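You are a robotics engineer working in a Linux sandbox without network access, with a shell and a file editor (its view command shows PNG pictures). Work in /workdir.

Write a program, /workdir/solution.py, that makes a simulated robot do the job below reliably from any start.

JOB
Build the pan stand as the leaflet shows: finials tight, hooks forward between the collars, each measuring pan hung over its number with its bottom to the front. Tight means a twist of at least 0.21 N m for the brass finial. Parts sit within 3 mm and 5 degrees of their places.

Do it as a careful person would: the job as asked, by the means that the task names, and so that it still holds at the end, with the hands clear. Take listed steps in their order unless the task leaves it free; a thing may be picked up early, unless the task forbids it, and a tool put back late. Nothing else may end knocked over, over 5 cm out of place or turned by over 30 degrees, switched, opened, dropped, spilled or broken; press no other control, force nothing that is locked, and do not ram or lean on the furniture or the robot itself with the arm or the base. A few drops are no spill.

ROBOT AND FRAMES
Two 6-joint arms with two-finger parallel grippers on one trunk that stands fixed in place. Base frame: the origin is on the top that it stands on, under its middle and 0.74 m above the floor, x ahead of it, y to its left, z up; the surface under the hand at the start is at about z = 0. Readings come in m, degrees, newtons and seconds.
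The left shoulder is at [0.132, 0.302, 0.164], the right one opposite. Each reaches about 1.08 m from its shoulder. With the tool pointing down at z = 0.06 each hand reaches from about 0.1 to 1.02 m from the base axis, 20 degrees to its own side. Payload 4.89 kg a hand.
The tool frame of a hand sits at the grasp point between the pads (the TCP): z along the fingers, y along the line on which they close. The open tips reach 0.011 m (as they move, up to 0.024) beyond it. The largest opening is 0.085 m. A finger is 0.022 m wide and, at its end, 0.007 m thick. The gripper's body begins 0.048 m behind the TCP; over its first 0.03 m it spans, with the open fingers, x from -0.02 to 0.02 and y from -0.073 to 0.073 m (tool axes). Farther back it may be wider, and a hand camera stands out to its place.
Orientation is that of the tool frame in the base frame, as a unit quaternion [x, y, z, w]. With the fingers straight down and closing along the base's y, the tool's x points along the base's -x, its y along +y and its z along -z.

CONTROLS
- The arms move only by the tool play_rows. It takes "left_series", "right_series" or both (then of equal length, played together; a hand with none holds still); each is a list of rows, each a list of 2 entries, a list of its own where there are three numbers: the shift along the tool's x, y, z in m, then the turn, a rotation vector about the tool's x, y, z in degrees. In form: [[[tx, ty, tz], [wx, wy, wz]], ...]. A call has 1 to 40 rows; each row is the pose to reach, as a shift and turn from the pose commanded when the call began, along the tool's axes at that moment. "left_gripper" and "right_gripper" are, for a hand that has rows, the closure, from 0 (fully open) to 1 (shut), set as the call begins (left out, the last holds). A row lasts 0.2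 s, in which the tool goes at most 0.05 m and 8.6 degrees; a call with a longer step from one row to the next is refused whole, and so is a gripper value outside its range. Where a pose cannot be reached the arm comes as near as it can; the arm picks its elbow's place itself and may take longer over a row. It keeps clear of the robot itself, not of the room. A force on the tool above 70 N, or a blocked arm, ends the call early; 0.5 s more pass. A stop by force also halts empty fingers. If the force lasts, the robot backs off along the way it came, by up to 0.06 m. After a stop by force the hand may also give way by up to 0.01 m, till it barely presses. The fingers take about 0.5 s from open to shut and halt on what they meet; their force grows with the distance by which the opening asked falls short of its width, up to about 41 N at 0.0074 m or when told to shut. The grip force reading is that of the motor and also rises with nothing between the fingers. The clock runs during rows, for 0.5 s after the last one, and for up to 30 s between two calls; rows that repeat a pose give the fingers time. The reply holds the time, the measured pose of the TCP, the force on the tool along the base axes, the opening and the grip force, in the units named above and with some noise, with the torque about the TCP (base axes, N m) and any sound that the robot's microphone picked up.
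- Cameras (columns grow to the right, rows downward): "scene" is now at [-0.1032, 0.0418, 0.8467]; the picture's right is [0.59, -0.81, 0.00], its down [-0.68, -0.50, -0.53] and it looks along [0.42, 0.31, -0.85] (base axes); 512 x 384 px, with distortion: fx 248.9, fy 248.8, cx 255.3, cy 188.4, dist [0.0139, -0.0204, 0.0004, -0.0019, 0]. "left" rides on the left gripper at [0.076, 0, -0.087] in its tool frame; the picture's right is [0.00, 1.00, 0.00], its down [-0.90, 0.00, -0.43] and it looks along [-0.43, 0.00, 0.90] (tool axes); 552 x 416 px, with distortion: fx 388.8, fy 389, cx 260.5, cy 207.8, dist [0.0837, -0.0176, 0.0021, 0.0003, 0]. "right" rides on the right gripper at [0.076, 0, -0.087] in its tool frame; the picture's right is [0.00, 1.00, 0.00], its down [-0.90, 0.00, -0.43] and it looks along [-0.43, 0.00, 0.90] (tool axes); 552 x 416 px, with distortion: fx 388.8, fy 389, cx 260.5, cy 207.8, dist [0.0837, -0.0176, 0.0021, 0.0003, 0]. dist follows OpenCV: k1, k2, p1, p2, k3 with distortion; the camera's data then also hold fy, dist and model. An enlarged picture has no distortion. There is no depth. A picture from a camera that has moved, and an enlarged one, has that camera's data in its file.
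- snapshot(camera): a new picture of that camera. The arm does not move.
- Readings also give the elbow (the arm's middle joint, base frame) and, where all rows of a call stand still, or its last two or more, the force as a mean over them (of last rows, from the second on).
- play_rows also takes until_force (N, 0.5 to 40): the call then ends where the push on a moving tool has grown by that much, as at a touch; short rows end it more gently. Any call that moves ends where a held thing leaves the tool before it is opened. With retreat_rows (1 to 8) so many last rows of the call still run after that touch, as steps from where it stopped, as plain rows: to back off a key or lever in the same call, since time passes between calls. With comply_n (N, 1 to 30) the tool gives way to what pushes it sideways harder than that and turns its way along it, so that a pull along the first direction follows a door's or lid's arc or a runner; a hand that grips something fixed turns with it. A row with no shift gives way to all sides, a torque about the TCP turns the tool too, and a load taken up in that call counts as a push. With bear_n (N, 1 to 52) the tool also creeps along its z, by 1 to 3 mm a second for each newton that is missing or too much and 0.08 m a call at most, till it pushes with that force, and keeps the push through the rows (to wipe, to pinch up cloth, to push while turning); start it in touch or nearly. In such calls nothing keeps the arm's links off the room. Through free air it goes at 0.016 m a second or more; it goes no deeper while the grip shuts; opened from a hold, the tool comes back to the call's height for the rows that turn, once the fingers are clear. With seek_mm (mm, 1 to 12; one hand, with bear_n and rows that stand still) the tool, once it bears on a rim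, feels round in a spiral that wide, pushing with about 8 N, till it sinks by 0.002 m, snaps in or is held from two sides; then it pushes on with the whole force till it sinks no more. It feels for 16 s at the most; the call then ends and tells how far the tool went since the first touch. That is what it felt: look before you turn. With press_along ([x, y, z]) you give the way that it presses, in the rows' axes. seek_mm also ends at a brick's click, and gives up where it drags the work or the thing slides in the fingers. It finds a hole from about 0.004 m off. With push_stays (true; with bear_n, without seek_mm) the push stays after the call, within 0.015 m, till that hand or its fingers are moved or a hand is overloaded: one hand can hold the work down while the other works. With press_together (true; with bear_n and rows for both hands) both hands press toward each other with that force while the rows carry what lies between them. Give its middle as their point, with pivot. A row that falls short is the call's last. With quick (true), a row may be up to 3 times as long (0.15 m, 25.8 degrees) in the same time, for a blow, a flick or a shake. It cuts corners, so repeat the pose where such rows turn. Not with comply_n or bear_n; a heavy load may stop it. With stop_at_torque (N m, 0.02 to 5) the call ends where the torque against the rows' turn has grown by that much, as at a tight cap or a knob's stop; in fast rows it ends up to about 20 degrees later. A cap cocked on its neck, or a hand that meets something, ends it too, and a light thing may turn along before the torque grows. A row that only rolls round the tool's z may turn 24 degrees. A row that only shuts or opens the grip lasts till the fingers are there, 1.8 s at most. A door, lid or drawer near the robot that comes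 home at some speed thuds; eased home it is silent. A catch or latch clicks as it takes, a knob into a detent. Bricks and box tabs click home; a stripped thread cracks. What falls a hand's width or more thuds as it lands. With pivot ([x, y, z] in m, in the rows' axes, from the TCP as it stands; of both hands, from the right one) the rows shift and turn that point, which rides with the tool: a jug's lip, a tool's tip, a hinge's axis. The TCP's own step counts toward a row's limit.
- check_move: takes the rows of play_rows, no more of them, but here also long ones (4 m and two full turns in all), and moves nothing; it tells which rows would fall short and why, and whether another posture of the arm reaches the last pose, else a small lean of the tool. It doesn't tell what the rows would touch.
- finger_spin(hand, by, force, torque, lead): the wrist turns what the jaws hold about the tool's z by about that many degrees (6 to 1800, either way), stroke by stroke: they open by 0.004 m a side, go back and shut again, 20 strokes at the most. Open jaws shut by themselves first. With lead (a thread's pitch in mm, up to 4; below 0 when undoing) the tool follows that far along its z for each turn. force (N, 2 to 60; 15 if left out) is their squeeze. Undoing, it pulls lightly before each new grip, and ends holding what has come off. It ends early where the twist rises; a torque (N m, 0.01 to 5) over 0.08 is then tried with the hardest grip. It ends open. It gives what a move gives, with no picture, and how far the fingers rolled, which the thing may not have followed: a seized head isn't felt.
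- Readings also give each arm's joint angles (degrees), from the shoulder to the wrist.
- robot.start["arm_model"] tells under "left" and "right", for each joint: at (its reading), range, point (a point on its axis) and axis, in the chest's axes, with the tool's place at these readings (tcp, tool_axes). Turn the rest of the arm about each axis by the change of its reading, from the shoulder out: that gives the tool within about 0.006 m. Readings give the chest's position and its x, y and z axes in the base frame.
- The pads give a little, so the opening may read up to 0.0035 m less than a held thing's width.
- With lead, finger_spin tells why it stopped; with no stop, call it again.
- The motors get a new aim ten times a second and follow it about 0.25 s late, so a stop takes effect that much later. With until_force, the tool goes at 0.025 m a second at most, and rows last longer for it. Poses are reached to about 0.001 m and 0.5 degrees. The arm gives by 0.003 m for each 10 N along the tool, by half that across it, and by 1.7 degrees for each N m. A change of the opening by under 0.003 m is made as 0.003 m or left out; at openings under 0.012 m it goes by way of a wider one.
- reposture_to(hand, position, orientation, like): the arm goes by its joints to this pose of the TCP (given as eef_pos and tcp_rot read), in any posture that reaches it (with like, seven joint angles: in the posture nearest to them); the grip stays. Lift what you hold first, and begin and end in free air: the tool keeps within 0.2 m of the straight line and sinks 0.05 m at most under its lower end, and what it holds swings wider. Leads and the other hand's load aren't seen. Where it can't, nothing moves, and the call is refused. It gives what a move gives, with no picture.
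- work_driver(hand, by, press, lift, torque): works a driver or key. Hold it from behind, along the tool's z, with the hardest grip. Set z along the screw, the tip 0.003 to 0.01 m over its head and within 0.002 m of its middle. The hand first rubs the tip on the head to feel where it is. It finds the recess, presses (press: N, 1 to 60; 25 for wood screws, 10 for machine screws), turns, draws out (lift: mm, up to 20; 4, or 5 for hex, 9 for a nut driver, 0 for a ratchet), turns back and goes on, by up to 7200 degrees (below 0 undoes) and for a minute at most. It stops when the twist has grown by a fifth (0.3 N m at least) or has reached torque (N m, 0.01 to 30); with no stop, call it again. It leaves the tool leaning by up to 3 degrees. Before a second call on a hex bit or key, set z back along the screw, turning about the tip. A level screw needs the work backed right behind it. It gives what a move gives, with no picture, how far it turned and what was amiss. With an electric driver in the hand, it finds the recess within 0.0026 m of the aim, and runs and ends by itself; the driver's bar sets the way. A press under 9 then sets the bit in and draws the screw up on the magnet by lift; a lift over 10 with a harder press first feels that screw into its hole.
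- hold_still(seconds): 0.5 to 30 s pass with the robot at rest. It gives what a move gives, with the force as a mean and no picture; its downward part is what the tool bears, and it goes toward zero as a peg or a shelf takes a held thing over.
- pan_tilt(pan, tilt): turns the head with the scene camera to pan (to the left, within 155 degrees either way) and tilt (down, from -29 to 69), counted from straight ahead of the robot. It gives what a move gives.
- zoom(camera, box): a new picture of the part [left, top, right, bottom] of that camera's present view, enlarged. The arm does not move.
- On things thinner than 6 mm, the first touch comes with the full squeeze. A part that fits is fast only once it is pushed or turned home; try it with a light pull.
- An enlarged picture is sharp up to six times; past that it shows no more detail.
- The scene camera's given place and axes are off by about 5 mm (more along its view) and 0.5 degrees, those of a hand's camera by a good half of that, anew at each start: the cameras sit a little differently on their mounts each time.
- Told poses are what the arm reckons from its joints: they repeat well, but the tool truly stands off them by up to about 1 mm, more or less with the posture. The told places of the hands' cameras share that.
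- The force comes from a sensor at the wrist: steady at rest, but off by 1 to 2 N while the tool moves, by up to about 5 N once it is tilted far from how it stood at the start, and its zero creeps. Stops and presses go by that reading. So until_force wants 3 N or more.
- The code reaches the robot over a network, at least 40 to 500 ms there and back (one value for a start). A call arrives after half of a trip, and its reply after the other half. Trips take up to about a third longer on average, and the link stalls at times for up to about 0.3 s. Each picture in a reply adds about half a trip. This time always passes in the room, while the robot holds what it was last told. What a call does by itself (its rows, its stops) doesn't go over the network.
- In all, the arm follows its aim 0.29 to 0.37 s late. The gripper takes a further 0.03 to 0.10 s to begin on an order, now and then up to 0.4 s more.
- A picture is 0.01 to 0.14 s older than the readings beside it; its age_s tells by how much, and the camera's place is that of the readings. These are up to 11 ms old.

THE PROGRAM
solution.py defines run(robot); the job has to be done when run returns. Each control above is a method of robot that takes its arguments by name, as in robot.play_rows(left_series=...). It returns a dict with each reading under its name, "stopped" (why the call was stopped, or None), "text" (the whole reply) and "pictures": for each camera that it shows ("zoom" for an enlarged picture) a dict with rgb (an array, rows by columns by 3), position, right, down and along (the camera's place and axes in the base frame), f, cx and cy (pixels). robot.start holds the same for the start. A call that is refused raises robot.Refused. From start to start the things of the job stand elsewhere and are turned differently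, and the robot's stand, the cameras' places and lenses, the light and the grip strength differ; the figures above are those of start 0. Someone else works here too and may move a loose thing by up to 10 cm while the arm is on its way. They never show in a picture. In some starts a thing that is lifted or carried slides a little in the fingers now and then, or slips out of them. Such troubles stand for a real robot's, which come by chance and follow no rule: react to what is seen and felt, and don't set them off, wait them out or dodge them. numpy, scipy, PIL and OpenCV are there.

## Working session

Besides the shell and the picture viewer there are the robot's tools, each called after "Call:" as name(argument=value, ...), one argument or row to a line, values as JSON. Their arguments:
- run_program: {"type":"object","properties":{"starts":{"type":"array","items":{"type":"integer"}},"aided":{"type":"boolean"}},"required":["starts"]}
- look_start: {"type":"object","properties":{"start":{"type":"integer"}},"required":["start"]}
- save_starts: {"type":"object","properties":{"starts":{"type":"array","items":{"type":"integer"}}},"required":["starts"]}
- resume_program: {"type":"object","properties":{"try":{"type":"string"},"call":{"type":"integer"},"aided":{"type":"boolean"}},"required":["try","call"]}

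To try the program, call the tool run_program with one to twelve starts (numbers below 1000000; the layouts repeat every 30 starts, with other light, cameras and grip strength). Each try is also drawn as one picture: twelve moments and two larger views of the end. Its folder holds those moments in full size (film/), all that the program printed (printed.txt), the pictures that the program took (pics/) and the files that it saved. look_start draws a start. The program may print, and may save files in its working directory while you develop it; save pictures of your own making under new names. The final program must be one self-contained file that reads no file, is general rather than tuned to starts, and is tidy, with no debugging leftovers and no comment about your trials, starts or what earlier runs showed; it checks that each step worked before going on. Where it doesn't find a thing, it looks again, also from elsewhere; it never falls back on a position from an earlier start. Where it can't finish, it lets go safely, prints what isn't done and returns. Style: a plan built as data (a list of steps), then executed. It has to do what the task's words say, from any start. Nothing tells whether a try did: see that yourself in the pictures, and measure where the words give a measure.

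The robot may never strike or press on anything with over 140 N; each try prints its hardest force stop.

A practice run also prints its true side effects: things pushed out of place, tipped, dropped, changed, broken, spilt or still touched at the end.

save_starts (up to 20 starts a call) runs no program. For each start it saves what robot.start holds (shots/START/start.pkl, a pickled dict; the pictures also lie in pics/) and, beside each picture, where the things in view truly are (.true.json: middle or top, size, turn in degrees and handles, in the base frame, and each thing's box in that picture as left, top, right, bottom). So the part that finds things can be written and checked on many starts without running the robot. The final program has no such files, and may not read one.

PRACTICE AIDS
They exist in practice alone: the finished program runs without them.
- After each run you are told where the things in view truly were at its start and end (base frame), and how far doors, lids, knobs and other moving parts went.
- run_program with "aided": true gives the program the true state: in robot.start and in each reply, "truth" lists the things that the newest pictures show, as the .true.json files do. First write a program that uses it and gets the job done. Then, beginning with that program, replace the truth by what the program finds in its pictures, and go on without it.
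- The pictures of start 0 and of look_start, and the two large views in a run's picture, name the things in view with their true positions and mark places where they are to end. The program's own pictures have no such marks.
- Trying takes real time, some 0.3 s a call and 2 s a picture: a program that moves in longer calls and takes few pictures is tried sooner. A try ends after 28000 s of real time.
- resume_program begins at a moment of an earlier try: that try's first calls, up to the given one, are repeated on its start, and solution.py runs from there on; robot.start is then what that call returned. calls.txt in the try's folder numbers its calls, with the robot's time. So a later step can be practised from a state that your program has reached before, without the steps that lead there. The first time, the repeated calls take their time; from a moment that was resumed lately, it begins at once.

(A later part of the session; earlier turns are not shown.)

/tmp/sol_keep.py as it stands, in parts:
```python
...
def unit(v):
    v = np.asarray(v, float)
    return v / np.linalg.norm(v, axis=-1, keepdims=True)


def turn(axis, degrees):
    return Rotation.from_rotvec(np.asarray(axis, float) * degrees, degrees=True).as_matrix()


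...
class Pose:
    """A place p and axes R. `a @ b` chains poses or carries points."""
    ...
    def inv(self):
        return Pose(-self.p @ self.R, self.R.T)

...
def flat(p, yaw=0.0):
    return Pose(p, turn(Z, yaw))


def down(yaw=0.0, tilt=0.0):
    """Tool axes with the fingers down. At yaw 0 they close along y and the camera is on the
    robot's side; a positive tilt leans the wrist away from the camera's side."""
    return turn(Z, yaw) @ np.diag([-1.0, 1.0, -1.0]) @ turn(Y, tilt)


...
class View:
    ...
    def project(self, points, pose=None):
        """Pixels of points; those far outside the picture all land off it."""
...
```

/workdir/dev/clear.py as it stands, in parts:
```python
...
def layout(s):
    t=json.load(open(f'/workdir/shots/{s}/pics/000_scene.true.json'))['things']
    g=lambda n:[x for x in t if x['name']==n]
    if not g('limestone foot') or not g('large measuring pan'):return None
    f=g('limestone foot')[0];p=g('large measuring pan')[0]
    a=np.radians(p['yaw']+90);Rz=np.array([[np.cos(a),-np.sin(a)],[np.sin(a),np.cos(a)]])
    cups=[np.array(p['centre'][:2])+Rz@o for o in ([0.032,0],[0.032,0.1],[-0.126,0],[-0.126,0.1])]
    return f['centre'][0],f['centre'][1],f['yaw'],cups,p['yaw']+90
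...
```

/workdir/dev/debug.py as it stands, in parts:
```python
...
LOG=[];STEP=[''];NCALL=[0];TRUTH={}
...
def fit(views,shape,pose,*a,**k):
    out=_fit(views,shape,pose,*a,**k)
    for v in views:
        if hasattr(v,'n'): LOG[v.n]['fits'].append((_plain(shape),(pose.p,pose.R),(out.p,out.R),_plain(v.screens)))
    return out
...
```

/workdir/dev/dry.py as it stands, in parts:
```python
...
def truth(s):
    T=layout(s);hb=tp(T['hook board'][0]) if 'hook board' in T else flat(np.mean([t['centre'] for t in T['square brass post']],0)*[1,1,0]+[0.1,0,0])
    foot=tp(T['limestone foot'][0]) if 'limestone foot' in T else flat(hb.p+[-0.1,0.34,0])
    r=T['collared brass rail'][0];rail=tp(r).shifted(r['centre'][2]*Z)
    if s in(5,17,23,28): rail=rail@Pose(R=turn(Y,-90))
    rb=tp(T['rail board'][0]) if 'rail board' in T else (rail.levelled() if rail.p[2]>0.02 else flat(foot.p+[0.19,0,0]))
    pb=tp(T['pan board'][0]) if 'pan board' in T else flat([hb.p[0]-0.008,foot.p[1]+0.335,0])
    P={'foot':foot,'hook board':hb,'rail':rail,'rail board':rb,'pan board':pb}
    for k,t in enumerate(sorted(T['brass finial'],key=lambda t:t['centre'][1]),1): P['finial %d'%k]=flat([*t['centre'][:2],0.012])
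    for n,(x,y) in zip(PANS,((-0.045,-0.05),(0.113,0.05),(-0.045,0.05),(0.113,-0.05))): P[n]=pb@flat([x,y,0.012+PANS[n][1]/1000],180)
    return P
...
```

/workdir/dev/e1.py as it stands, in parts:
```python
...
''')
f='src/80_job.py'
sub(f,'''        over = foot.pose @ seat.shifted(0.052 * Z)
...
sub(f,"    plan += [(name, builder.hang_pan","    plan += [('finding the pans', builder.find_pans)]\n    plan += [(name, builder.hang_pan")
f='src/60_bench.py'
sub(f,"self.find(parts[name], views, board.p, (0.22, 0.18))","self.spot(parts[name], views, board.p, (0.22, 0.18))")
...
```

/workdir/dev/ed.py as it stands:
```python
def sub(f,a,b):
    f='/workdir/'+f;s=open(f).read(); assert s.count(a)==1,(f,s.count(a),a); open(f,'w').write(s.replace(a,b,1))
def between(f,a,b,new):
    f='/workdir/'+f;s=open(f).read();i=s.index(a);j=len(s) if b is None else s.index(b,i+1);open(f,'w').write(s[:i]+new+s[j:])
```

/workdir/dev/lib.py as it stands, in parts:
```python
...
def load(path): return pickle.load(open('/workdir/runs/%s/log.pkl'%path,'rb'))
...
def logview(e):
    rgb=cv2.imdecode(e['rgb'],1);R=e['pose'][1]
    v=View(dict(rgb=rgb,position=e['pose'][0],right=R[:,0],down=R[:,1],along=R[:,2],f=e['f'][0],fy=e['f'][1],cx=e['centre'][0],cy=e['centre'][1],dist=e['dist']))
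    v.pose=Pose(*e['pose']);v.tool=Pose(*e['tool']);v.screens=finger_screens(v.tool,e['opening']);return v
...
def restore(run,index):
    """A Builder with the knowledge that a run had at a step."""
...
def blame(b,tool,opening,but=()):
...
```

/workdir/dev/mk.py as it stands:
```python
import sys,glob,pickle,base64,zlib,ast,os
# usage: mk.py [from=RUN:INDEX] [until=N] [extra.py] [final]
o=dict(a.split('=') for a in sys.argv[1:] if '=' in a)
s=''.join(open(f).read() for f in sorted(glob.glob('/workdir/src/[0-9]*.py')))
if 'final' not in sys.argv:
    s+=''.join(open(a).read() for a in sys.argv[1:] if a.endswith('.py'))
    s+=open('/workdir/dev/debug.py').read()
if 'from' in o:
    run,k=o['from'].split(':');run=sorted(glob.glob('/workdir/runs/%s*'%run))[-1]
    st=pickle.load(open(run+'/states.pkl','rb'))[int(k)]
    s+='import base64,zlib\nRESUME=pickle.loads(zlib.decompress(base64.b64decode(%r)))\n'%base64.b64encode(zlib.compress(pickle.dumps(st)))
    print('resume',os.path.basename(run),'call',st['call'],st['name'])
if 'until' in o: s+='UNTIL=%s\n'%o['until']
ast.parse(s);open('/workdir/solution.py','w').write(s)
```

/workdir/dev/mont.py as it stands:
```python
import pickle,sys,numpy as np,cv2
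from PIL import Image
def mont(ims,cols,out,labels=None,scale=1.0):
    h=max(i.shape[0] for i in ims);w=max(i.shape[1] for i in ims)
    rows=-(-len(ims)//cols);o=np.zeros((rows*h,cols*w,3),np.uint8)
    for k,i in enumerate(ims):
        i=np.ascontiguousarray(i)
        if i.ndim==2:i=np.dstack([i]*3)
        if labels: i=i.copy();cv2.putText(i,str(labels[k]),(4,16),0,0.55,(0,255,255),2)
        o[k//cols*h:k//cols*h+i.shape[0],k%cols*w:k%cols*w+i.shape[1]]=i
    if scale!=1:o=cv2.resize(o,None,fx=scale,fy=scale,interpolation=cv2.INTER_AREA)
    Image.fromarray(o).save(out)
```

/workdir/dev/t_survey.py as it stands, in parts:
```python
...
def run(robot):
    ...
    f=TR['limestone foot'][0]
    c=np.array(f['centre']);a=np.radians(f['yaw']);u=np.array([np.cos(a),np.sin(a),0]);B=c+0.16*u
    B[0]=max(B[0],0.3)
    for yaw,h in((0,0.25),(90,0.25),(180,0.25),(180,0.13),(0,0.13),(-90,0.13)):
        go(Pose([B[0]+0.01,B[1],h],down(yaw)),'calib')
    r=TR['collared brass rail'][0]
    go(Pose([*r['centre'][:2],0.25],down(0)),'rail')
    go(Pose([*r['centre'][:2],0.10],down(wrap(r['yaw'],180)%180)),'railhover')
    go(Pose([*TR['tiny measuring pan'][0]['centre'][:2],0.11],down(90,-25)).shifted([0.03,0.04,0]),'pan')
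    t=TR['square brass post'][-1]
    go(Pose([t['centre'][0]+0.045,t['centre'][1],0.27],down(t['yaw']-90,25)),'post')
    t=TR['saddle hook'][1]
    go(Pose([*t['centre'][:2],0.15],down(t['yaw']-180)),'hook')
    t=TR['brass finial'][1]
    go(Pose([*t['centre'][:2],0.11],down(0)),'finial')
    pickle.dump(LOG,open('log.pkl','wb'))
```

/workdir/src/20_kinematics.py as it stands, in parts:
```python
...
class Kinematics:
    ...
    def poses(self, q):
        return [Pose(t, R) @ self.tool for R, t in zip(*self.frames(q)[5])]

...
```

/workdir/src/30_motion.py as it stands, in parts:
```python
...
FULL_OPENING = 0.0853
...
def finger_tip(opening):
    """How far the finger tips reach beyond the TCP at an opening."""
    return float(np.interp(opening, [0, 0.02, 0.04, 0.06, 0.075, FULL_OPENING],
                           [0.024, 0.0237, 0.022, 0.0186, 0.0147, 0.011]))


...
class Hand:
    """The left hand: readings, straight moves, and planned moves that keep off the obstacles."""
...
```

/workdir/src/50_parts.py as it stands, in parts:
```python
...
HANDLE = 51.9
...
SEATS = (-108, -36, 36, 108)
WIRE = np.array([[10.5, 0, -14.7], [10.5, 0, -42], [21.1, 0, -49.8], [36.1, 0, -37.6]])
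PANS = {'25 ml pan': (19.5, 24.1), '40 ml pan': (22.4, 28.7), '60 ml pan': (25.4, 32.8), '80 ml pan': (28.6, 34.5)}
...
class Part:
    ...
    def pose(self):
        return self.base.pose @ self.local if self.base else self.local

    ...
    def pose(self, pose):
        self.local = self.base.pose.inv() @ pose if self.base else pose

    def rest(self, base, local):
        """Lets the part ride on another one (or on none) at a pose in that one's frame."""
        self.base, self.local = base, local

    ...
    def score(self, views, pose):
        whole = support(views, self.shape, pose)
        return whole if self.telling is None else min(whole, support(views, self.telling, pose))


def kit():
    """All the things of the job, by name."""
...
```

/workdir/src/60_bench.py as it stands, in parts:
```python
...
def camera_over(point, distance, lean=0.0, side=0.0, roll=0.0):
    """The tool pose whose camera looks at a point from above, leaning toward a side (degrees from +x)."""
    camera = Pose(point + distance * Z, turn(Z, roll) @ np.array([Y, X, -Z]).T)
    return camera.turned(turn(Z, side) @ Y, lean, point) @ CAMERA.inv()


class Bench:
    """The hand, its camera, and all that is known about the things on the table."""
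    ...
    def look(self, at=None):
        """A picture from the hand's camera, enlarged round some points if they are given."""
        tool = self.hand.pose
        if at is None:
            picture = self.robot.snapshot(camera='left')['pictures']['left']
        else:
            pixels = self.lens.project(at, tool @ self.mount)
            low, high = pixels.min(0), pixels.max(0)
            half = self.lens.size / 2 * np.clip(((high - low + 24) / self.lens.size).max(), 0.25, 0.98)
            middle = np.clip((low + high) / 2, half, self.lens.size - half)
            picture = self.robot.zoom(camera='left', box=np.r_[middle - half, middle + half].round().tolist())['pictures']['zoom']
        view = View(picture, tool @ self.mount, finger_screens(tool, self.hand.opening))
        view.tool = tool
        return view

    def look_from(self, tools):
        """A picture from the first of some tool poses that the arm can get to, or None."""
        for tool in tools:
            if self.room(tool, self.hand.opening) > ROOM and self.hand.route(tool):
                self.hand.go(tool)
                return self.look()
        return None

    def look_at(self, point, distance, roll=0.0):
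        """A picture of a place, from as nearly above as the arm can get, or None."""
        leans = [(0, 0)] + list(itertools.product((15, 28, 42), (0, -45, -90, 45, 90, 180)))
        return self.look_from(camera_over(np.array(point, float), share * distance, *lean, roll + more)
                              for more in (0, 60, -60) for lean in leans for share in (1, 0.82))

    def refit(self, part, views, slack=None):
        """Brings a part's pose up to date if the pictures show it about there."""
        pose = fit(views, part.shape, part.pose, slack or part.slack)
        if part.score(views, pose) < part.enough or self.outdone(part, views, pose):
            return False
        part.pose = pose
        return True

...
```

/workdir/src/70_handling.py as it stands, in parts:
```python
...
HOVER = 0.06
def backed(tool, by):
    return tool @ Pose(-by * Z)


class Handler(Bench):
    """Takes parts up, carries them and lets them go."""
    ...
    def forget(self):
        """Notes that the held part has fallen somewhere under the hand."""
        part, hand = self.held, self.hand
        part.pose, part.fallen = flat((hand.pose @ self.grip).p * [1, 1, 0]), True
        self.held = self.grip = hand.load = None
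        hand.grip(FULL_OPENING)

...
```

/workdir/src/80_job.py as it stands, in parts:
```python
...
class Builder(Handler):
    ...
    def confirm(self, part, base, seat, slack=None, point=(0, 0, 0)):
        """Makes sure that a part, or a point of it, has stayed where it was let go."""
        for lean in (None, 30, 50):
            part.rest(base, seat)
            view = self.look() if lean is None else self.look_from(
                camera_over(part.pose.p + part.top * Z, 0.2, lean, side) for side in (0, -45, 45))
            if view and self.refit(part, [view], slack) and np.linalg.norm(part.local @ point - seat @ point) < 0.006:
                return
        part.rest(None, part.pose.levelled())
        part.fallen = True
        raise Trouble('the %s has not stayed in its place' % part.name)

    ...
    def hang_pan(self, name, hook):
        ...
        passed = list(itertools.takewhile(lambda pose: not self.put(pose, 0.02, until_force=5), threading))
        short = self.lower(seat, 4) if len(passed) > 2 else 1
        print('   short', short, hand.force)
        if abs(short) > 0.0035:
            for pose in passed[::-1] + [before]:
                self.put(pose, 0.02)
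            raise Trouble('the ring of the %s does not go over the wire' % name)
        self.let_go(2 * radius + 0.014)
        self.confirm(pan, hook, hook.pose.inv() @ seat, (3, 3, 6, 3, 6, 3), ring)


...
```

View /workdir/pics/a.png

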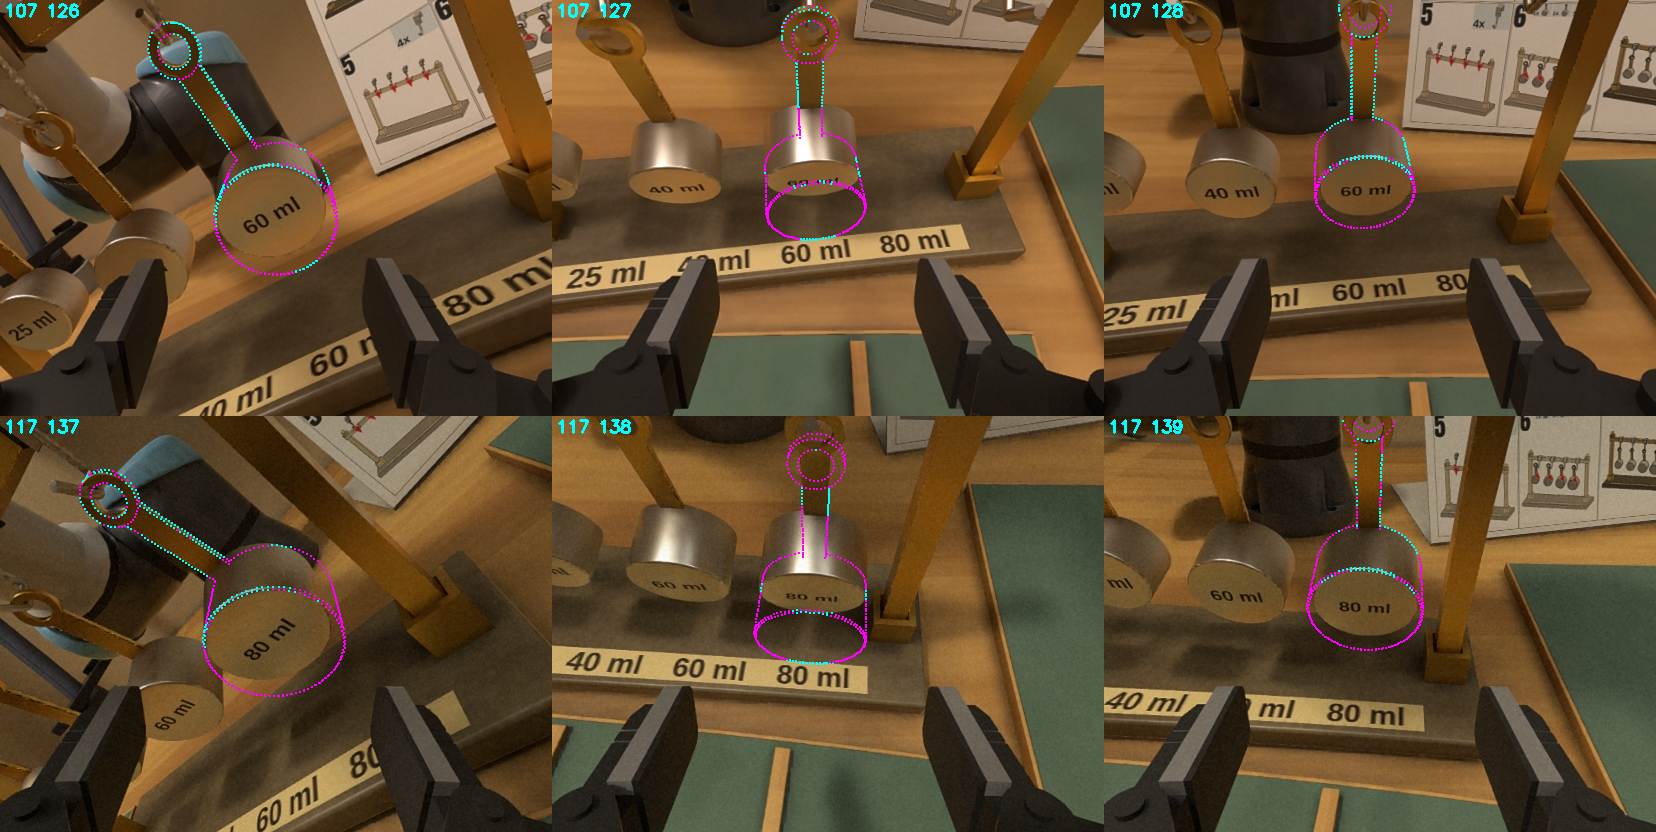

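```bash
cd /workdir/dev && cat > v60.py <<'E'
from lib import *
res={n:[] for n in PANS}
for d in sorted(glob.glob('/workdir/runs/035*')):
    L=load(os.path.basename(d))
    for k,name in enumerate(PANS):
        ns=[n for n,e in enumerate(L) if e['step']==name and e['held'] is None and n and L[n-1]['held']==name]
        if not ns: continue
        e=L[ns[0]];v=logview(e);hook=Pose(*e['parts']['hook %d'%(4-k)]);P=kit()[name]
        radius,depth=np.array(PANS[name])/1000;ring=np.array([radius+HANDLE/1000,0,0.0015-depth])
        R=turn(Y,13)@np.array([Z,-Y,X]).T
        hook=flat(hook.p,hook.yaw)
        g=hook@Pose(np.array([0.019,0,-0.0535])-R@ring,R)
        p=fit([v],P.shape,g,(2,2,2,3,4,4),frame=Pose(g@ring,hook.R))
        l=hook.inv()@p
        res[name].append([*(l@ring*1000),np.degrees(np.arcsin(-l.R[2,2])),np.degrees(np.arcsin(l.R[1,2])),P.score([v],p)])
for n,r in res.items(): print(n,np.round(np.median(r,0),2),np.round(np.std(r,0),2),np.round(np.array(r)[:,-1],2))
b=restore('035_start110',21)
pan=b.parts['80 ml pan'];hook=b.parts['hook 1'];radius,depth=np.array(PANS[pan.name])/1000
ring=np.array([radius+HANDLE/1000,0,0.0015-depth]);low,tip=WIRE[2:]/1000;way=unit(tip-low)
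def hung(point, lean):
    R = turn(Y, -lean) @ np.array([Z, -Y, X]).T
    return hook.pose @ Pose(point - R @ ring, R)
for tilt in (12,0,24,-12):
  for yaw in (150,-150,130,-130,170,110):
    g=Pose([0, 0, 0.015 - depth], down(yaw, tilt)) @ Pose((0.007 - finger_tip(2 * radius)) * Z);o=2*radius+0.018
    print(tilt,yaw,blame(b,pan.pose@g,o,[pan]),'|',blame(b,backed(pan.pose@g,HOVER),o),'|',blame(b,hung(tip+0.02*way,12)@g,o,[pan,hook]),'|',blame(b,hung(low,-8)@g,o,[pan,hook]))
E
python3 v60.py
```

```text
25 ml pan [ 19.    -0.53 -53.74   8.32   0.04   0.56] [0.81 0.48 0.5  0.87 0.92 0.05] [0.61 0.5  0.49 0.6  0.49 0.62 0.56 0.57 0.57 0.45 0.56]
40 ml pan [ 17.86  -0.16 -53.55   9.82  -0.5    0.58] [1.05 0.4  0.72 0.84 0.44 0.06] [0.58 0.61 0.52 0.71 0.52 0.67 0.57 0.6  0.58 0.56 0.53]
60 ml pan [ 16.24   0.08 -52.79  12.01  -0.22   0.55] [0.85 0.39 0.69 0.72 1.01 0.07] [0.59 0.62 0.47 0.66 0.53 0.71 0.52 0.55 0.56 0.55 0.51]
80 ml pan [ 16.02   0.08 -53.32  12.74  -0.24   0.56] [0.49 0.36 0.48 0.51 0.7  0.06] [0.58 0.54 0.67 0.5  0.63 0.61 0.53 0.53]
12 150 f pan board 4, finial 2 4 | finial 2 30 | self -8, fix0 -8 | fix0 -29, self -16
12 -150 f pan board 4 |  | finial 1 17 | fix0 -29, finial 1 -10
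12 130 finial 2 -11, rail -5 | finial 2 11, post 2 29 | self -13, fix0 -13 | fix0 -17, self -16
12 -130 f pan board 4 |  | finial 1 19 | fix0 -17, finial 1 -6
12 170 f pan board 4, finial 2 22 |  | self 3, fix0 3 | fix0 -36, finial 1 -12
12 110 finial 2 -26, rail -20 | finial 2 -1, post 2 18 | self -1, fix0 -1 | self -17, fix0 -17
0 150 finial 2 -1, rail 9 |  | self 0, fix0 0 | self -3, fix0 -3
0 -150 finial 2 -1, rail 9 |  |  | finial 1 13, fix0 19
0 130 finial 2 -1, rail 9 |  | self 1, fix0 1 | self -6, fix0 -6
0 -130 finial 2 -1, rail 9 |  |  | finial 1 13, rail board 15
0 170 finial 2 -1, rail 9 |  | self 9, fix0 9 | self 3, fix0 3
0 110 finial 2 -1, rail 9 |  | self 14, fix0 14 | self -3, fix0 -3
24 150 f pan board -3, finial 2 3 |  | self -17, fix0 -17 | fix0 -73, self -31
24 -150 f pan board -3 |  | finial 1 -10, post 1 6 | fix0 -73, rail board -32
24 130 finial 2 -31, rail -30 | finial 2 -10, post 2 6 | self -25, fix0 -25 | fix0 -48, self -31
24 -130 f pan board -3 |  | finial 1 -3, post 1 13 | fix0 -49, rail board -18
24 170 f pan board -3, finial 2 30 |  | self -11, fix0 -11 | fix0 -86, rail board -39
24 110 rail -55, finial 2 -54 | finial 2 -49, post 2 -26 | self -14, fix0 -14 | self -31, fix0 -31
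-12 150 finial 2 -23, rail -12 | finial 2 19 | self 12, fix0 12 | self 2, fix0 2
-12 -150 finial 2 -48, rail -38 | finial 2 -7, post 2 16 |  | f 60 ml pan 28, self 30
-12 130 finial 2 -3, f pan board 4 |  | self 17, fix0 17 | self 5, fix0 5
-12 -130 finial 2 -50, post 2 -42 | finial 2 -11, post 2 11 |  | rail board 25, self 27
-12 170 finial 2 -40, post 2 -30 | finial 2 3, post 2 27 | self 11, fix0 11 | self 9, fix0 9
-12 110 f pan board 4, finial 2 16 |  | self 29, fix0 29 | self 11, fix0 11
```

```bash
cd /workdir && cat > dev/e2.py <<'E'
from ed import *
f='src/60_bench.py'
sub(f,'''    def refit(self, part, views, slack=None):
        """Brings a part's pose up to date if the pictures show it about there."""
        pose = fit(views, part.shape, part.pose, slack or part.slack)''','''    def refit(self, part, views, slack=None, pivot=(0, 0, 0)):
        """Brings a part's pose up to date if the pictures show it about there."""
        pose = fit(views, part.shape, part.pose, slack or part.slack, frame=Pose(part.pose @ pivot))''')
f='src/80_job.py'
sub(f,"self.refit(part, [view], slack) and np","self.refit(part, [view], slack, point) and np")
sub(f,"self.confirm(pan, hook, hook.pose.inv() @ seat, (3, 3, 6, 3, 6, 3), ring)","self.confirm(pan, hook, hook.pose.inv() @ hung(low - [0.0035, 0, 0.0035], -370 * depth), (2, 2, 2, 3, 4, 4), ring)")
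E
cd dev && PYTHONPATH=. python3 e2.py && cd .. && cat > dev/dropstat.py <<'E'

# dev only: drops finials, hooks and pans on their way and photographs them
import pickle
_play0=Hand.play;ARM=[None];DROPS=[];B=[None]
def play(self,poses,opening=None,**o):
    if ARM[0] is not None and self.load is not None and len(poses)>14 and not o:
        k=int(ARM[0]*(len(poses)-2))+1;ARM[0]=None;rest=(poses[k:]+[poses[-1]]*8)[:8]
        _play0(self,poses[:k]);_play0(self,rest[:2],opening=min(self.opening+0.008,FULL_OPENING));_play0(self,rest[2:5],opening=0)
    return _play0(self,poses,opening,**o)
Hand.play=play
_take0=Handler.take
def take(b,part,*a,**k):
    _take0(b,part,*a,**k)
    if part.name[:4] in('fini','hook') or 'pan' in part.name: ARM[0]=min(DICE[0].uniform(0.1,1.3),1)
Handler.take=take;DICE=[None]
TRUE={'fini':'brass finial','hook':'saddle hook','25 m':'tiny measuring pan','40 m':'small measuring pan','60 m':'medium measuring pan','80 m':'large measuring pan'}
class Tap:
    def __init__(s,r): s.r=r;s.last=[]
    def __getattr__(s,n):
        a=getattr(s.r,n)
        if n not in('snapshot','zoom'): return a
        def call(**k):
            r=a(**k);t=r.get('truth',[]);s.last=t.get('things',t) if isinstance(t,dict) else t;return r
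        return call
def attempt(b,name,step,*args):
    if DICE[0] is None: DICE[0]=np.random.default_rng(int(abs(b.hand.pose.p[0])*1e6));b.robot=Tap(b.robot)
    if 'ml' in name:
        for k,y in enumerate(SEATS,1): b.parts['hook %d'%(5-k)].rest(b.rail,Pose([0,y/1000,0.0092]))
        b.refit=lambda part,*a,**k: True if part.name[:4] in('rail','hook') else Bench.refit(b,part,*a,**k)
    try: step(*args);return True
    except (Trouble,b.robot.Refused) as t:
        print(name,t)
        if not isinstance(t,Slipped): return name[:4] in('fini','hook') or 'ml' in name
    part=b.held;at=(b.hand.pose@b.grip).p;STOP[0]=False;b.forget();part.pose=Pose([5,5,5])
    rec=dict(name=part.name,at=at,far=[],near=[]);seen={}
    for dx,dy in((0.06,0),(0.06,0.18),(0.06,-0.18)):
        v=b.look_at([max(at[0]+dx,0.45),at[1]+dy,0],0.4)
        if v:
            rec['far'].append(v.n);LOG[v.n]['truth']=b.robot.last
            for t in b.robot.last:
                if t['name']==TRUE[part.name[:4]] and all(np.linalg.norm(np.subtract(t['centre'],d['true']['centre']))>0.012 for d in DROPS if d.get('true')):
                    c=np.array(t['centre'])
                    if 'pan' in part.name or all(np.linalg.norm((c-p.pose.p)[:2])>0.02 or abs(c[2]-0.049)>0.003 and part.name[0]=='h' for p in b.parts.values() if p.shape is part.shape and p.pose is not None): rec['true']=t
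    if 'true' in rec:
        c=np.array(rec['true']['centre']);part.pose=flat(c*[1,1,0]+(0.05*Z if part.name[0]=='h' else 0.03*Z if 'pan' in part.name else 0*Z))
        for leans in((0,15,28,42),(35,48,25)):
            v=b.look_from(camera_over(c,0.19,lean,side) for lean in leans for side in ((0,-45,45) if leans[0]==0 else (-60,60,0,-100,100)))
            if v: rec['near'].append(v.n)
    print('DROP',rec);DROPS.append(rec);pickle.dump(DROPS,open('drops.pkl','wb'));return True
E
python3 dev/mk.py dev/dropstat.py; python3 -c "
import json;d=json.load(open('shots/0/pics/000_scene.true.json'));print(d.keys(),d['things'][3])"
```

```text
dict_keys(['time_s', 'things']) {'name': 'collared brass rail', 'centre': [0.488, 0.47, 0.027], 'size': [0.344, 0.018, 0.018], 'yaw': -92.0, 'tilt': 0, 'foot_top_z': [0.018, 0.036], 'box': [247, 138, 288, 167]}
```

Call:
run_program(
  starts=[120,123,125,128,131,137],
  aided=true,
)

```text
start 120: the program ran to its end; ended at 714 s after 362 calls; force stops 0; side effects: ps finial1 was dropped, not set down; ps finial0 was dropped, not set down; ps pan2 was dropped, not set down; ps pan3 was dropped, not set down; picture: runs/036_start120/film.png
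truly, at the start (base frame, m): limestone foot middle [0.297, 0.41, 0.024], turned 93.0 degrees; square brass post middle [0.299, 0.012, 0.123], turned 91.0 degrees; square brass post middle [0.297, 0.112, 0.123], turned 91.0 degrees; collared brass rail middle [0.488, 0.47, 0.027], turned -92.0 degrees; saddle hook middle [0.414, -0.008, 0.049], turned 91.0 degrees; saddle hook middle [0.413, 0.04, 0.049], turned 91.0 degrees; saddle hook middle [0.412, 0.088, 0.049], turned 91.0 degrees; saddle hook middle [0.411, 0.136, 0.049], turned 91.0 degrees; small measuring pan middle [0.456, 0.8, 0.026], turned -90.0 degrees; large measuring pan middle [0.456, 0.7, 0.029], turned -90.0 degrees; brass finial middle [0.494, 0.015, 0.027], turned 91.0 degrees; brass finial middle [0.511, 0.099, 0.027], turned 2.0 degrees; hook board middle [0.398, 0.063, 0.037], turned 91.0 degrees; rail board middle [0.474, 0.425, 0.009], turned 86.0 degrees; pan board middle [0.375, 0.75, 0.006], turned 90.0 degrees
truly, at the end (base frame, m): limestone foot middle [0.354, 0.409, 0.024], turned 90.0 degrees; square brass post middle [0.353, 0.569, 0.132], turned 90.0 degrees; square brass post middle [0.354, 0.249, 0.132], turned 91.0 degrees; collared brass rail middle [0.353, 0.41, 0.228], turned -90.0 degrees; saddle hook middle [0.467, 0.063, 0.019], turned -178.0 degrees; saddle hook middle [0.259, 0.262, 0.007], turned -175.0 degrees; saddle hook middle [0.234, 0.214, 0.012], turned 85.0 degrees; tiny measuring pan middle [0.402, 0.313, 0.02], turned 96.0 degrees; small measuring pan middle [0.538, 0.409, 0.014], turned -175.0 degrees; medium measuring pan middle [0.463, 0.394, 0.028], turned 162.0 degrees; large measuring pan middle [0.48, 0.5, 0.03], turned 172.0 degrees; brass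 finial middle [0.393, 0.196, 0.017], turned 95.0 degrees; brass finial middle [0.51, 0.225, 0.011], turned -17.0 degrees; rail board middle [0.474, 0.425, 0.009], turned 86.0 degrees; pan board middle [0.375, 0.75, 0.006], turned 90.0 degrees; hook board middle [0.398, 0.063, 0.037], turned 91.0 degrees
80 ml pan | DROP {'name': '80 ml pan', 'at': array([0.475 , 0.5301, 0.1504]), 'far': [121, 122, 123], 'near': [124, 125], 'true': {'name': 'large measuring pan', 'centre': [0.48, 0.5, 0.03], 'size': [0.058, 0.122
END clock 714 real 440 calls 362 pics 126

start 123: the program ran to its end; ended at 838 s after 403 calls; force stops 0; side effects: ps hook3 on the floor; ps finial0 was dropped, not set down; ps pan2 was dropped, not set down; ps finial1 was dropped, not set down; picture: runs/036_start123/film.png
truly, at the start (base frame, m): limestone foot middle [0.302, 0.508, 0.024], turned 88.0 degrees; square brass post middle [0.303, 0.116, 0.123], turned 87.0 degrees; square brass post middle [0.307, 0.216, 0.123], turned 87.0 degrees; collared brass rail middle [0.478, 0.487, 0.024], turned 65.0 degrees; saddle hook middle [0.416, 0.089, 0.049], turned 87.0 degrees; saddle hook middle [0.42, 0.185, 0.049], turned 87.0 degrees; tiny measuring pan middle [0.298, 0.8, 0.024], turned -90.0 degrees; small measuring pan middle [0.456, 0.9, 0.026], turned -90.0 degrees; medium measuring pan middle [0.298, 0.9, 0.028], turned -90.0 degrees; large measuring pan middle [0.456, 0.8, 0.029], turned -90.0 degrees; brass finial middle [0.497, 0.108, 0.027], turned 87.0 degrees; brass finial middle [0.482, 0.211, 0.027], turned 87.0 degrees; pan board middle [0.375, 0.85, 0.006], turned 90.0 degrees; pan stand leaflet middle [0.07, 0.846, 0.133], turned 83.0 degrees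; teal t-shirt middle [0.255, 1.148, 0.022], its own corners (two of the hem, then the upper outer ends) [[0.232, 1.199, 0.003], [0.261, 1.144, 0.002], [0.193, 1.116, 0.001], [0.37, 1.192, 0.001]], the middle of its top edge [0.29, 1.103, 0.002], 22% lying open
truly, at the end (base frame, m): limestone foot middle [0.336, 0.506, 0.024], turned 97.0 degrees; square brass post middle [0.318, 0.665, 0.132], turned 97.0 degrees; square brass post middle [0.355, 0.347, 0.132], turned 97.0 degrees; collared brass rail middle [0.337, 0.507, 0.228], turned 97.0 degrees; saddle hook middle [0.524, 0.204, 0.019], turned 104.0 degrees; saddle hook middle [0.299, 0.58, 0.028], turned -138.0 degrees; saddle hook middle [0.281, 0.328, 0.017], turned 33.0 degrees; tiny measuring pan middle [0.398, 0.776, 0.024], turned -103.0 degrees; small measuring pan middle [0.463, 0.727, 0.026], turned 75.0 degrees; large measuring pan middle [0.452, 0.779, 0.051], turned -82.0 degrees; brass finial middle [0.463, 0.294, 0.017], turned 63.0 degrees; brass finial middle [0.404, 0.563, 0.011], turned 27.0 degrees; pan board middle [0.375, 0.85, 0.006], turned 90.0 degrees; rail board middle [0.463, 0.518, 0.009], turned 93.0 degrees; teal t-shirt middle [0.255, 1.148, 0.022], its own corners (two of the hem, then the upper outer ends) [[0.232, 1.199, 0.003], [0.261, 1.144, 0.002], [0.193, 1.116, 0.001], [0.37, 1.192, 0.001]], the middle of its top edge [0.29, 1.103, 0.002], 22% lying open; pan stand leaflet middle [0.07, 0.846, 0.133], turned 83.0 degrees
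80 ml pan | DROP {'name': '80 ml pan', 'at': array([0.4681, 0.7207, 0.1139]), 'far': [128, 129, 130], 'near': [131, 132], 'true': {'name': 'large measuring pan', 'centre': [0.452, 0.779, 0.051], 'size': [0.058, 0
END clock 837 real 493 calls 403 pics 133

start 125: the program ran to its end; ended at 196 s after 110 calls; force stops 0; side effects: none; picture: runs/036_start125/film.png
truly, at the start (base frame, m): limestone foot middle [0.286, 0.417, 0.024], turned 94.0 degrees; square brass post middle [0.297, 0.022, 0.123], turned 95.0 degrees; square brass post middle [0.289, 0.122, 0.123], turned 95.0 degrees; collared brass rail middle [0.418, 0.451, 0.009], turned 90.0 degrees; saddle hook middle [0.413, 0.01, 0.049], turned 95.0 degrees; saddle hook middle [0.409, 0.058, 0.049], turned 95.0 degrees; saddle hook middle [0.405, 0.106, 0.049], turned 95.0 degrees; saddle hook middle [0.401, 0.154, 0.049], turned 95.0 degrees; large measuring pan middle [0.456, 0.7, 0.029], turned -90.0 degrees; brass finial middle [0.492, 0.039, 0.027], turned 95.0 degrees; brass finial middle [0.483, 0.138, 0.027], turned 95.0 degrees; rail board middle [0.47, 0.42, 0.009], turned 90.0 degrees; hook board middle [0.393, 0.081, 0.037], turned 95.0 degrees; pan board middle [0.375, 0.75, 0.006], turned 90.0 degrees
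truly, at the end (base frame, m): limestone foot middle [0.286, 0.417, 0.024], turned 94.0 degrees; square brass post middle [0.297, 0.022, 0.123], turned 95.0 degrees; square brass post middle [0.289, 0.122, 0.123], turned 95.0 degrees; collared brass rail middle [0.425, 0.45, 0.009], turned 88.0 degrees; saddle hook middle [0.413, 0.01, 0.049], turned 95.0 degrees; saddle hook middle [0.409, 0.058, 0.049], turned 95.0 degrees; saddle hook middle [0.405, 0.106, 0.049], turned 95.0 degrees; saddle hook middle [0.401, 0.154, 0.049], turned 95.0 degrees; tiny measuring pan middle [0.298, 0.7, 0.024], turned -90.0 degrees; large measuring pan middle [0.456, 0.7, 0.029], turned -90.0 degrees; brass finial middle [0.492, 0.039, 0.027], turned 95.0 degrees; brass finial middle [0.483, 0.138, 0.027], turned 95.0 degrees; rail board middle [0.472, 0.424, 0.009], turned 90.0 degrees
clearing the site | KeyError: 'rail'
END clock 196 real 142 calls 110 pics 41

start 128: the program ran to its end; ended at 802 s after 410 calls; force stops 0; side effects: none; picture: runs/036_start128/film.png
truly, at the start (base frame, m): limestone foot middle [0.279, 0.408, 0.024], turned 88.0 degrees; square brass post middle [0.288, 0.012, 0.123], turned 88.0 degrees; square brass post middle [0.291, 0.112, 0.123], turned 88.0 degrees; collared brass rail middle [0.445, 0.446, 0.027], turned 104.0 degrees; saddle hook middle [0.401, -0.014, 0.049], turned 88.0 degrees; saddle hook middle [0.403, 0.034, 0.049], turned 88.0 degrees; saddle hook middle [0.404, 0.082, 0.049], turned 88.0 degrees; saddle hook middle [0.406, 0.13, 0.049], turned 88.0 degrees; small measuring pan middle [0.456, 0.8, 0.026], turned -90.0 degrees; large measuring pan middle [0.456, 0.7, 0.029], turned -90.0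 degrees; brass finial middle [0.483, 0.006, 0.027], turned 88.0 degrees; brass finial middle [0.486, 0.106, 0.027], turned 88.0 degrees; hook board middle [0.389, 0.059, 0.037], turned 88.0 degrees; rail board middle [0.444, 0.419, 0.009], turned 89.0 degrees; pan board middle [0.375, 0.75, 0.006], turned 90.0 degrees
truly, at the end (base frame, m): limestone foot middle [0.35, 0.405, 0.024], turned 90.0 degrees; square brass post middle [0.349, 0.565, 0.132], turned 90.0 degrees; square brass post middle [0.35, 0.245, 0.132], turned 90.0 degrees; collared brass rail middle [0.351, 0.406, 0.228], turned 90.0 degrees; saddle hook middle [0.219, 0.523, 0.012], turned 90.0 degrees; saddle hook middle [0.353, 0.312, 0.028], turned 140.0 degrees; saddle hook middle [0.214, 0.224, 0.007], turned 151.0 degrees; saddle hook middle [0.411, 0.328, 0.028], turned -152.0 degrees; tiny measuring pan middle [0.476, 0.172, 0.025], turned 1.0 degrees; medium measuring pan middle [0.367, 0.781, 0.028], turned -99.0 degrees; large measuring pan middle [0.407, 0.498, 0.04], turned -30.0 degrees; brass finial middle [0.484, 0.033, 0.027], turned 86.0 degrees; brass finial middle [0.512, 0.213, 0.011], turned -65.0 degrees; rail board middle [0.459, 0.419, 0.009], turned 89.0 degrees; pan board middle [0.375, 0.75, 0.006], turned 90.0 degrees; hook board middle [0.389, 0.059, 0.037], turned 88.0 degrees
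80 ml pan | DROP {'name': '80 ml pan', 'at': array([0.4709, 0.5307, 0.1436]), 'far': [131, 132, 133], 'near': [134, 135], 'true': {'name': 'large measuring pan', 'centre': [0.407, 0.498, 0.04], 'size': [0.058, 0.
END clock 802 real 472 calls 410 pics 136

start 131: the program ran to its end; ended at 750 s after 394 calls; force stops 0; side effects: none; picture: runs/036_start131/film.png
truly, at the start (base frame, m): limestone foot middle [0.259, 0.57, 0.024], turned 91.0 degrees; square brass post middle [0.228, 0.18, 0.123], turned 85.0 degrees; square brass post middle [0.237, 0.28, 0.123], turned 85.0 degrees; collared brass rail middle [0.454, 0.574, 0.02], turned 66.0 degrees; saddle hook middle [0.341, 0.149, 0.049], turned 85.0 degrees; saddle hook middle [0.345, 0.196, 0.049], turned 85.0 degrees; saddle hook middle [0.349, 0.244, 0.049], turned 85.0 degrees; saddle hook middle [0.353, 0.292, 0.049], turned 85.0 degrees; tiny measuring pan middle [0.25, 0.863, 0.024], turned -93.0 degrees; small measuring pan middle [0.413, 0.954, 0.026], turned -93.0 degrees; large measuring pan middle [0.408, 0.854, 0.029], turned -93.0 degrees; brass finial middle [0.423, 0.164, 0.027], turned 85.0 degrees; brass finial middle [0.431, 0.263, 0.027], turned 85.0 degrees; rail board middle [0.42, 0.57, 0.009], turned 90.0 degrees; hook board middle [0.332, 0.222, 0.037], turned 85.0 degrees
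truly, at the end (base frame, m): limestone foot middle [0.285, 0.552, 0.024], turned 100.0 degrees; square brass post middle [0.258, 0.71, 0.132], turned 100.0 degrees; square brass post middle [0.312, 0.395, 0.132], turned 100.0 degrees; collared brass rail middle [0.285, 0.552, 0.228], turned 100.0 degrees; saddle hook middle [0.417, 0.196, 0.019], turned -28.0 degrees; saddle hook middle [0.154, 0.591, 0.007], turned -16.0 degrees; saddle hook middle [0.231, 0.503, 0.021], turned 99.0 degrees; saddle hook middle [0.359, 0.463, 0.027], turned -72.0 degrees; tiny measuring pan middle [0.5, 0.338, 0.012], turned 17.0 degrees; small measuring pan middle [0.397, 0.668, 0.026], turned -87.0 degrees; medium measuring pan middle [0.354, 0.549, 0.018], turned 150.0 degrees; large measuring pan middle [0.316, 0.743, 0.028], turned 163.0 degrees; brass finial middle [0.422, 0.306, 0.027], turned 51.0 degrees; brass finial middle [0.338, 0.69, 0.015], turned 84.0 degrees; pan board middle [0.329, 0.908, 0.006], turned 87.0 degrees; rail board middle [0.421, 0.57, 0.009], turned 90.0 degrees
80 ml pan | DROP {'name': '80 ml pan', 'at': array([0.3892, 0.6875, 0.1468]), 'far': [127, 128, 129], 'near': [130, 131], 'true': {'name': 'large measuring pan', 'centre': [0.316, 0.743, 0.028], 'size': [0.058, 0
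END clock 750 real 450 calls 394 pics 132

start 137: the program ran to its end; ended at 822 s after 435 calls; force stops 0; side effects: ps finial1 was dropped, not set down; ps pan2 was dropped, not set down; ps finial0 was dropped, not set down; picture: runs/036_start137/film.png
truly, at the start (base frame, m): limestone foot middle [0.287, 0.462, 0.024], turned 94.0 degrees; square brass post middle [0.294, 0.076, 0.123], turned 93.0 degrees; square brass post middle [0.288, 0.176, 0.123], turned 93.0 degrees; collared brass rail middle [0.532, 0.468, 0.009], turned 88.0 degrees; saddle hook middle [0.409, 0.061, 0.049], turned 93.0 degrees; saddle hook middle [0.407, 0.108, 0.049], turned 93.0 degrees; saddle hook middle [0.404, 0.156, 0.049], turned 93.0 degrees; saddle hook middle [0.401, 0.204, 0.049], turned 93.0 degrees; tiny measuring pan middle [0.299, 0.761, 0.024], turned -89.0 degrees; small measuring pan middle [0.455, 0.865, 0.026], turned -89.0 degrees; medium measuring pan middle [0.297, 0.861, 0.028], turned -89.0 degrees; large measuring pan middle [0.457, 0.765, 0.029], turned -89.0 degrees; brass finial middle [0.477, 0.072, 0.027], turned -11.0 degrees; brass finial middle [0.483, 0.187, 0.027], turned 93.0 degrees; hook board middle [0.391, 0.132, 0.037], turned 93.0 degrees; rail board middle [0.47, 0.463, 0.009], turned 90.0 degrees
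truly, at the end (base frame, m): limestone foot middle [0.345, 0.488, 0.024], turned 98.0 degrees; square brass post middle [0.323, 0.646, 0.132], turned 98.0 degrees; square brass post middle [0.366, 0.329, 0.132], turned 98.0 degrees; collared brass rail middle [0.345, 0.488, 0.228], turned 98.0 degrees; saddle hook middle [0.159, 0.554, 0.007], turned -136.0 degrees; saddle hook middle [0.254, 0.481, 0.007], turned 23.0 degrees; saddle hook middle [0.387, 0.203, 0.019], turned 51.0 degrees; tiny measuring pan middle [0.393, 0.615, 0.012], turned 136.0 degrees; small measuring pan middle [0.437, 0.41, 0.026], turned 107.0 degrees; medium measuring pan middle [0.456, 0.475, 0.028], turned 135.0 degrees; large measuring pan middle [0.417, 0.619, 0.043], turned -73.0 degrees; brass finial middle [0.472, 0.242, 0.023], turned 68.0 degrees; brass finial middle [0.431, 0.669, 0.011], turned -152.0 degrees; rail board middle [0.47, 0.463, 0.009], turned 90.0 degrees; pan board middle [0.375, 0.813, 0.006], turned 91.0 degrees; pan stand leaflet middle [0.062, 0.773, 0.133], turned 81.0 degrees
80 ml pan | DROP {'name': '80 ml pan', 'at': array([0.4557, 0.6267, 0.1365]), 'far': [131, 132, 133], 'near': [134, 135], 'true': {'name': 'large measuring pan', 'centre': [0.417, 0.619, 0.043], 'size': [0.058, 0
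END clock 822 real 496 calls 435 pics 136
```

```bash
cd /workdir/dev && cat > v61.py <<'E'
from lib import *
def drops(pre='036'):
    for d in sorted(glob.glob('/workdir/runs/%s*'%pre)):
        if os.path.exists(d+'/drops.pkl'):
            L=load(os.path.basename(d))
            for r in pickle.load(open(d+'/drops.pkl','rb')): yield os.path.basename(d),L,r
if __name__=='__main__':
  G={'f':[],'h':[],'p':[]}
  for run,L,r in drops():
    t=r.get('true');k='p' if 'pan' in r['name'] else r['name'][0]
    print(run[-3:],r['name'],np.round(r['at'],2),t and (t['centre'],t['yaw'],t['tilt'],round(np.linalg.norm((t['centre']-r['at'])[:2]),2)),r['near'])
    if t:
        v=logview(L[(r['near'] or r['far'])[-1]]);c=v.project(np.array(t['centre']));h=int(389*(0.075 if k=='p' else 0.045)/np.linalg.norm(v.pose.p-t['centre']))
        im=cv2.resize(cv2.getRectSubPix(v.rgb,(2*h,2*h),tuple(map(float,c))),(200,200),interpolation=cv2.INTER_CUBIC)
        G[k].append((im,'%s %s %d'%(run[-3:],r['name'][-1] if k!='p' else r['name'][:2],t['tilt'])))
  A=G['f']+G['h']+G['p'];mont([a for a,_ in A],8,'/workdir/pics/a.png',[b for _,b in A])
E
python3 v61.py
```

```text
120 finial 1 [0.38 0.26 0.26] ([0.393, 0.196, 0.017], 95.0, 34, np.float64(0.07)) [53, 54]
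120 finial 2 [0.52 0.42 0.19] ([0.51, 0.225, 0.011], -17.0, 120, np.float64(0.2)) [62, 63]
120 hook 4 [0.39 0.27 0.25] ([0.234, 0.214, 0.012], 85.0, 127, np.float64(0.17)) [69]
120 hook 3 [0.4  0.32 0.25] ([0.382, 0.246, 0.053], 99.0, 166, np.float64(0.08)) [75, 76]
120 hook 2 [0.43 0.35 0.25] ([0.259, 0.262, 0.007], -175.0, 90, np.float64(0.19)) [82]
120 hook 1 [0.46 0.08 0.16] ([0.467, 0.063, 0.019], -178.0, 90, np.float64(0.02)) [88, 89]
120 25 ml pan [0.47 0.34 0.15] ([0.402, 0.313, 0.02], 97.0, 8, np.float64(0.07)) [97, 98]
120 40 ml pan [0.47 0.39 0.15] ([0.537, 0.399, 0.024], 161.0, 89, np.float64(0.07)) [106, 107]
120 60 ml pan [0.47 0.46 0.15] ([0.463, 0.394, 0.028], 162.0, 0, np.float64(0.06)) [115, 116]
120 80 ml pan [0.47 0.53 0.15] ([0.48, 0.5, 0.03], 172.0, 1, np.float64(0.03)) [124, 125]
123 finial 1 [0.42 0.33 0.24] ([0.462, 0.294, 0.017], 61.0, 21, np.float64(0.05)) [60, 61]
123 finial 2 [0.35 0.68 0.26] ([0.408, 0.56, 0.011], 75.0, 120, np.float64(0.13)) [71, 72]
123 hook 4 [0.41 0.31 0.19] None []
123 hook 3 [0.41 0.39 0.23] ([0.281, 0.328, 0.017], 33.0, 113, np.float64(0.15)) [83, 84]
123 hook 2 [0.35 0.56 0.27] ([0.299, 0.58, 0.028], -143.0, 90, np.float64(0.06)) [90, 91]
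123 hook 1 [0.48 0.28 0.18] ([0.524, 0.204, 0.019], 104.0, 90, np.float64(0.09)) [97, 98]
123 25 ml pan [0.45 0.73 0.13] ([0.398, 0.776, 0.024], -103.0, 180, np.float64(0.07)) [106, 107]
123 40 ml pan [0.51 0.68 0.1 ] ([0.463, 0.727, 0.026], 75.0, 29, np.float64(0.06)) [115, 116]
123 60 ml pan [0.45 0.57 0.15] ([0.768, 0.062, -0.72], -80.0, 90, np.float64(0.59)) []
123 80 ml pan [0.47 0.72 0.11] ([0.452, 0.779, 0.051], -82.0, 157, np.float64(0.06)) [131, 132]
128 finial 1 [0.48 0.09 0.14] ([0.484, 0.033, 0.027], 86.0, 0, np.float64(0.06)) [65, 66]
128 finial 2 [0.53 0.25 0.12] ([0.511, 0.213, 0.011], -66.0, 120, np.float64(0.04)) [74, 75]
128 hook 4 [0.37 0.31 0.27] ([0.417, 0.307, 0.028], 87.0, 41, np.float64(0.05)) [81, 82]
128 hook 3 [0.41 0.3  0.24] ([0.214, 0.224, 0.007], 151.0, 90, np.float64(0.21)) [88]
128 hook 2 [0.43 0.34 0.25] ([0.354, 0.312, 0.028], 144.0, 90, np.float64(0.08)) [94, 95]
128 hook 1 [0.37 0.52 0.27] ([0.219, 0.523, 0.012], 90.0, 127, np.float64(0.15)) [101]
128 25 ml pan [0.46 0.31 0.16] ([0.476, 0.172, 0.025], 1.0, 140, np.float64(0.14)) [109, 110]
128 40 ml pan [0.47 0.38 0.15] None []
128 60 ml pan [0.43 0.78 0.15] ([0.367, 0.781, 0.028], -99.0, 180, np.float64(0.06)) [125, 126]
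128 80 ml pan [0.47 0.53 0.14] ([0.407, 0.498, 0.04], -30.0, 100, np.float64(0.07)) [134, 135]
131 finial 1 [0.35 0.4  0.25] ([0.431, 0.286, 0.028], 38.0, 73, np.float64(0.14)) [57, 58]
131 finial 2 [0.3  0.71 0.25] ([0.338, 0.689, 0.015], 83.0, 0, np.float64(0.04)) [68, 69]
131 hook 4 [0.33 0.46 0.27] ([0.359, 0.463, 0.027], -72.0, 93, np.float64(0.03)) [75, 76]
131 hook 3 [0.32 0.53 0.28] ([0.231, 0.503, 0.021], 99.0, 100, np.float64(0.1)) [82, 83]
131 hook 2 [0.3  0.6  0.28] ([0.154, 0.591, 0.007], -16.0, 90, np.float64(0.14)) []
131 hook 1 [0.42 0.3  0.14] ([0.417, 0.196, 0.019], -26.0, 90, np.float64(0.1)) [94, 95]
131 25 ml pan [0.41 0.47 0.16] ([0.5, 0.338, 0.012], 17.0, 0, np.float64(0.16)) [103, 104]
131 40 ml pan [0.43 0.61 0.12] ([0.395, 0.673, 0.026], -82.0, 180, np.float64(0.07)) [112, 113]
131 60 ml pan [0.4  0.63 0.14] ([0.354, 0.549, 0.018], 150.0, 19, np.float64(0.09)) [121, 122]
131 80 ml pan [0.39 0.69 0.15] ([0.316, 0.743, 0.028], 163.0, 90, np.float64(0.09)) [130, 131]
137 finial 1 [0.4  0.34 0.26] ([0.472, 0.243, 0.023], 69.0, 120, np.float64(0.12)) [59, 60]
137 finial 2 [0.36 0.65 0.26] ([0.431, 0.668, 0.011], -149.0, 120, np.float64(0.07)) [70, 71]
137 hook 4 [0.41 0.39 0.28] ([0.127, 0.298, 0.007], 49.0, 90, np.float64(0.3)) [77, 78]
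137 hook 3 [0.42 0.27 0.19] ([0.387, 0.203, 0.019], 50.0, 90, np.float64(0.08)) [84, 85]
137 hook 2 [0.37 0.52 0.27] ([0.254, 0.481, 0.007], 23.0, 90, np.float64(0.12)) [91, 92]
137 hook 1 [0.38 0.58 0.27] ([0.159, 0.554, 0.007], -136.0, 90, np.float64(0.22)) [98, 99]
137 25 ml pan [0.48 0.49 0.13] ([0.393, 0.615, 0.012], 136.0, 0, np.float64(0.15)) [107, 108]
137 40 ml pan [0.47 0.5  0.14] ([0.437, 0.419, 0.026], 82.0, 12, np.float64(0.08)) [116, 117]
137 60 ml pan [0.46 0.55 0.15] ([0.456, 0.475, 0.028], 135.0, 0, np.float64(0.07)) [125, 126]
137 80 ml pan [0.46 0.63 0.14] ([0.417, 0.619, 0.043], -73.0, 165, np.float64(0.04)) [134, 135]
```

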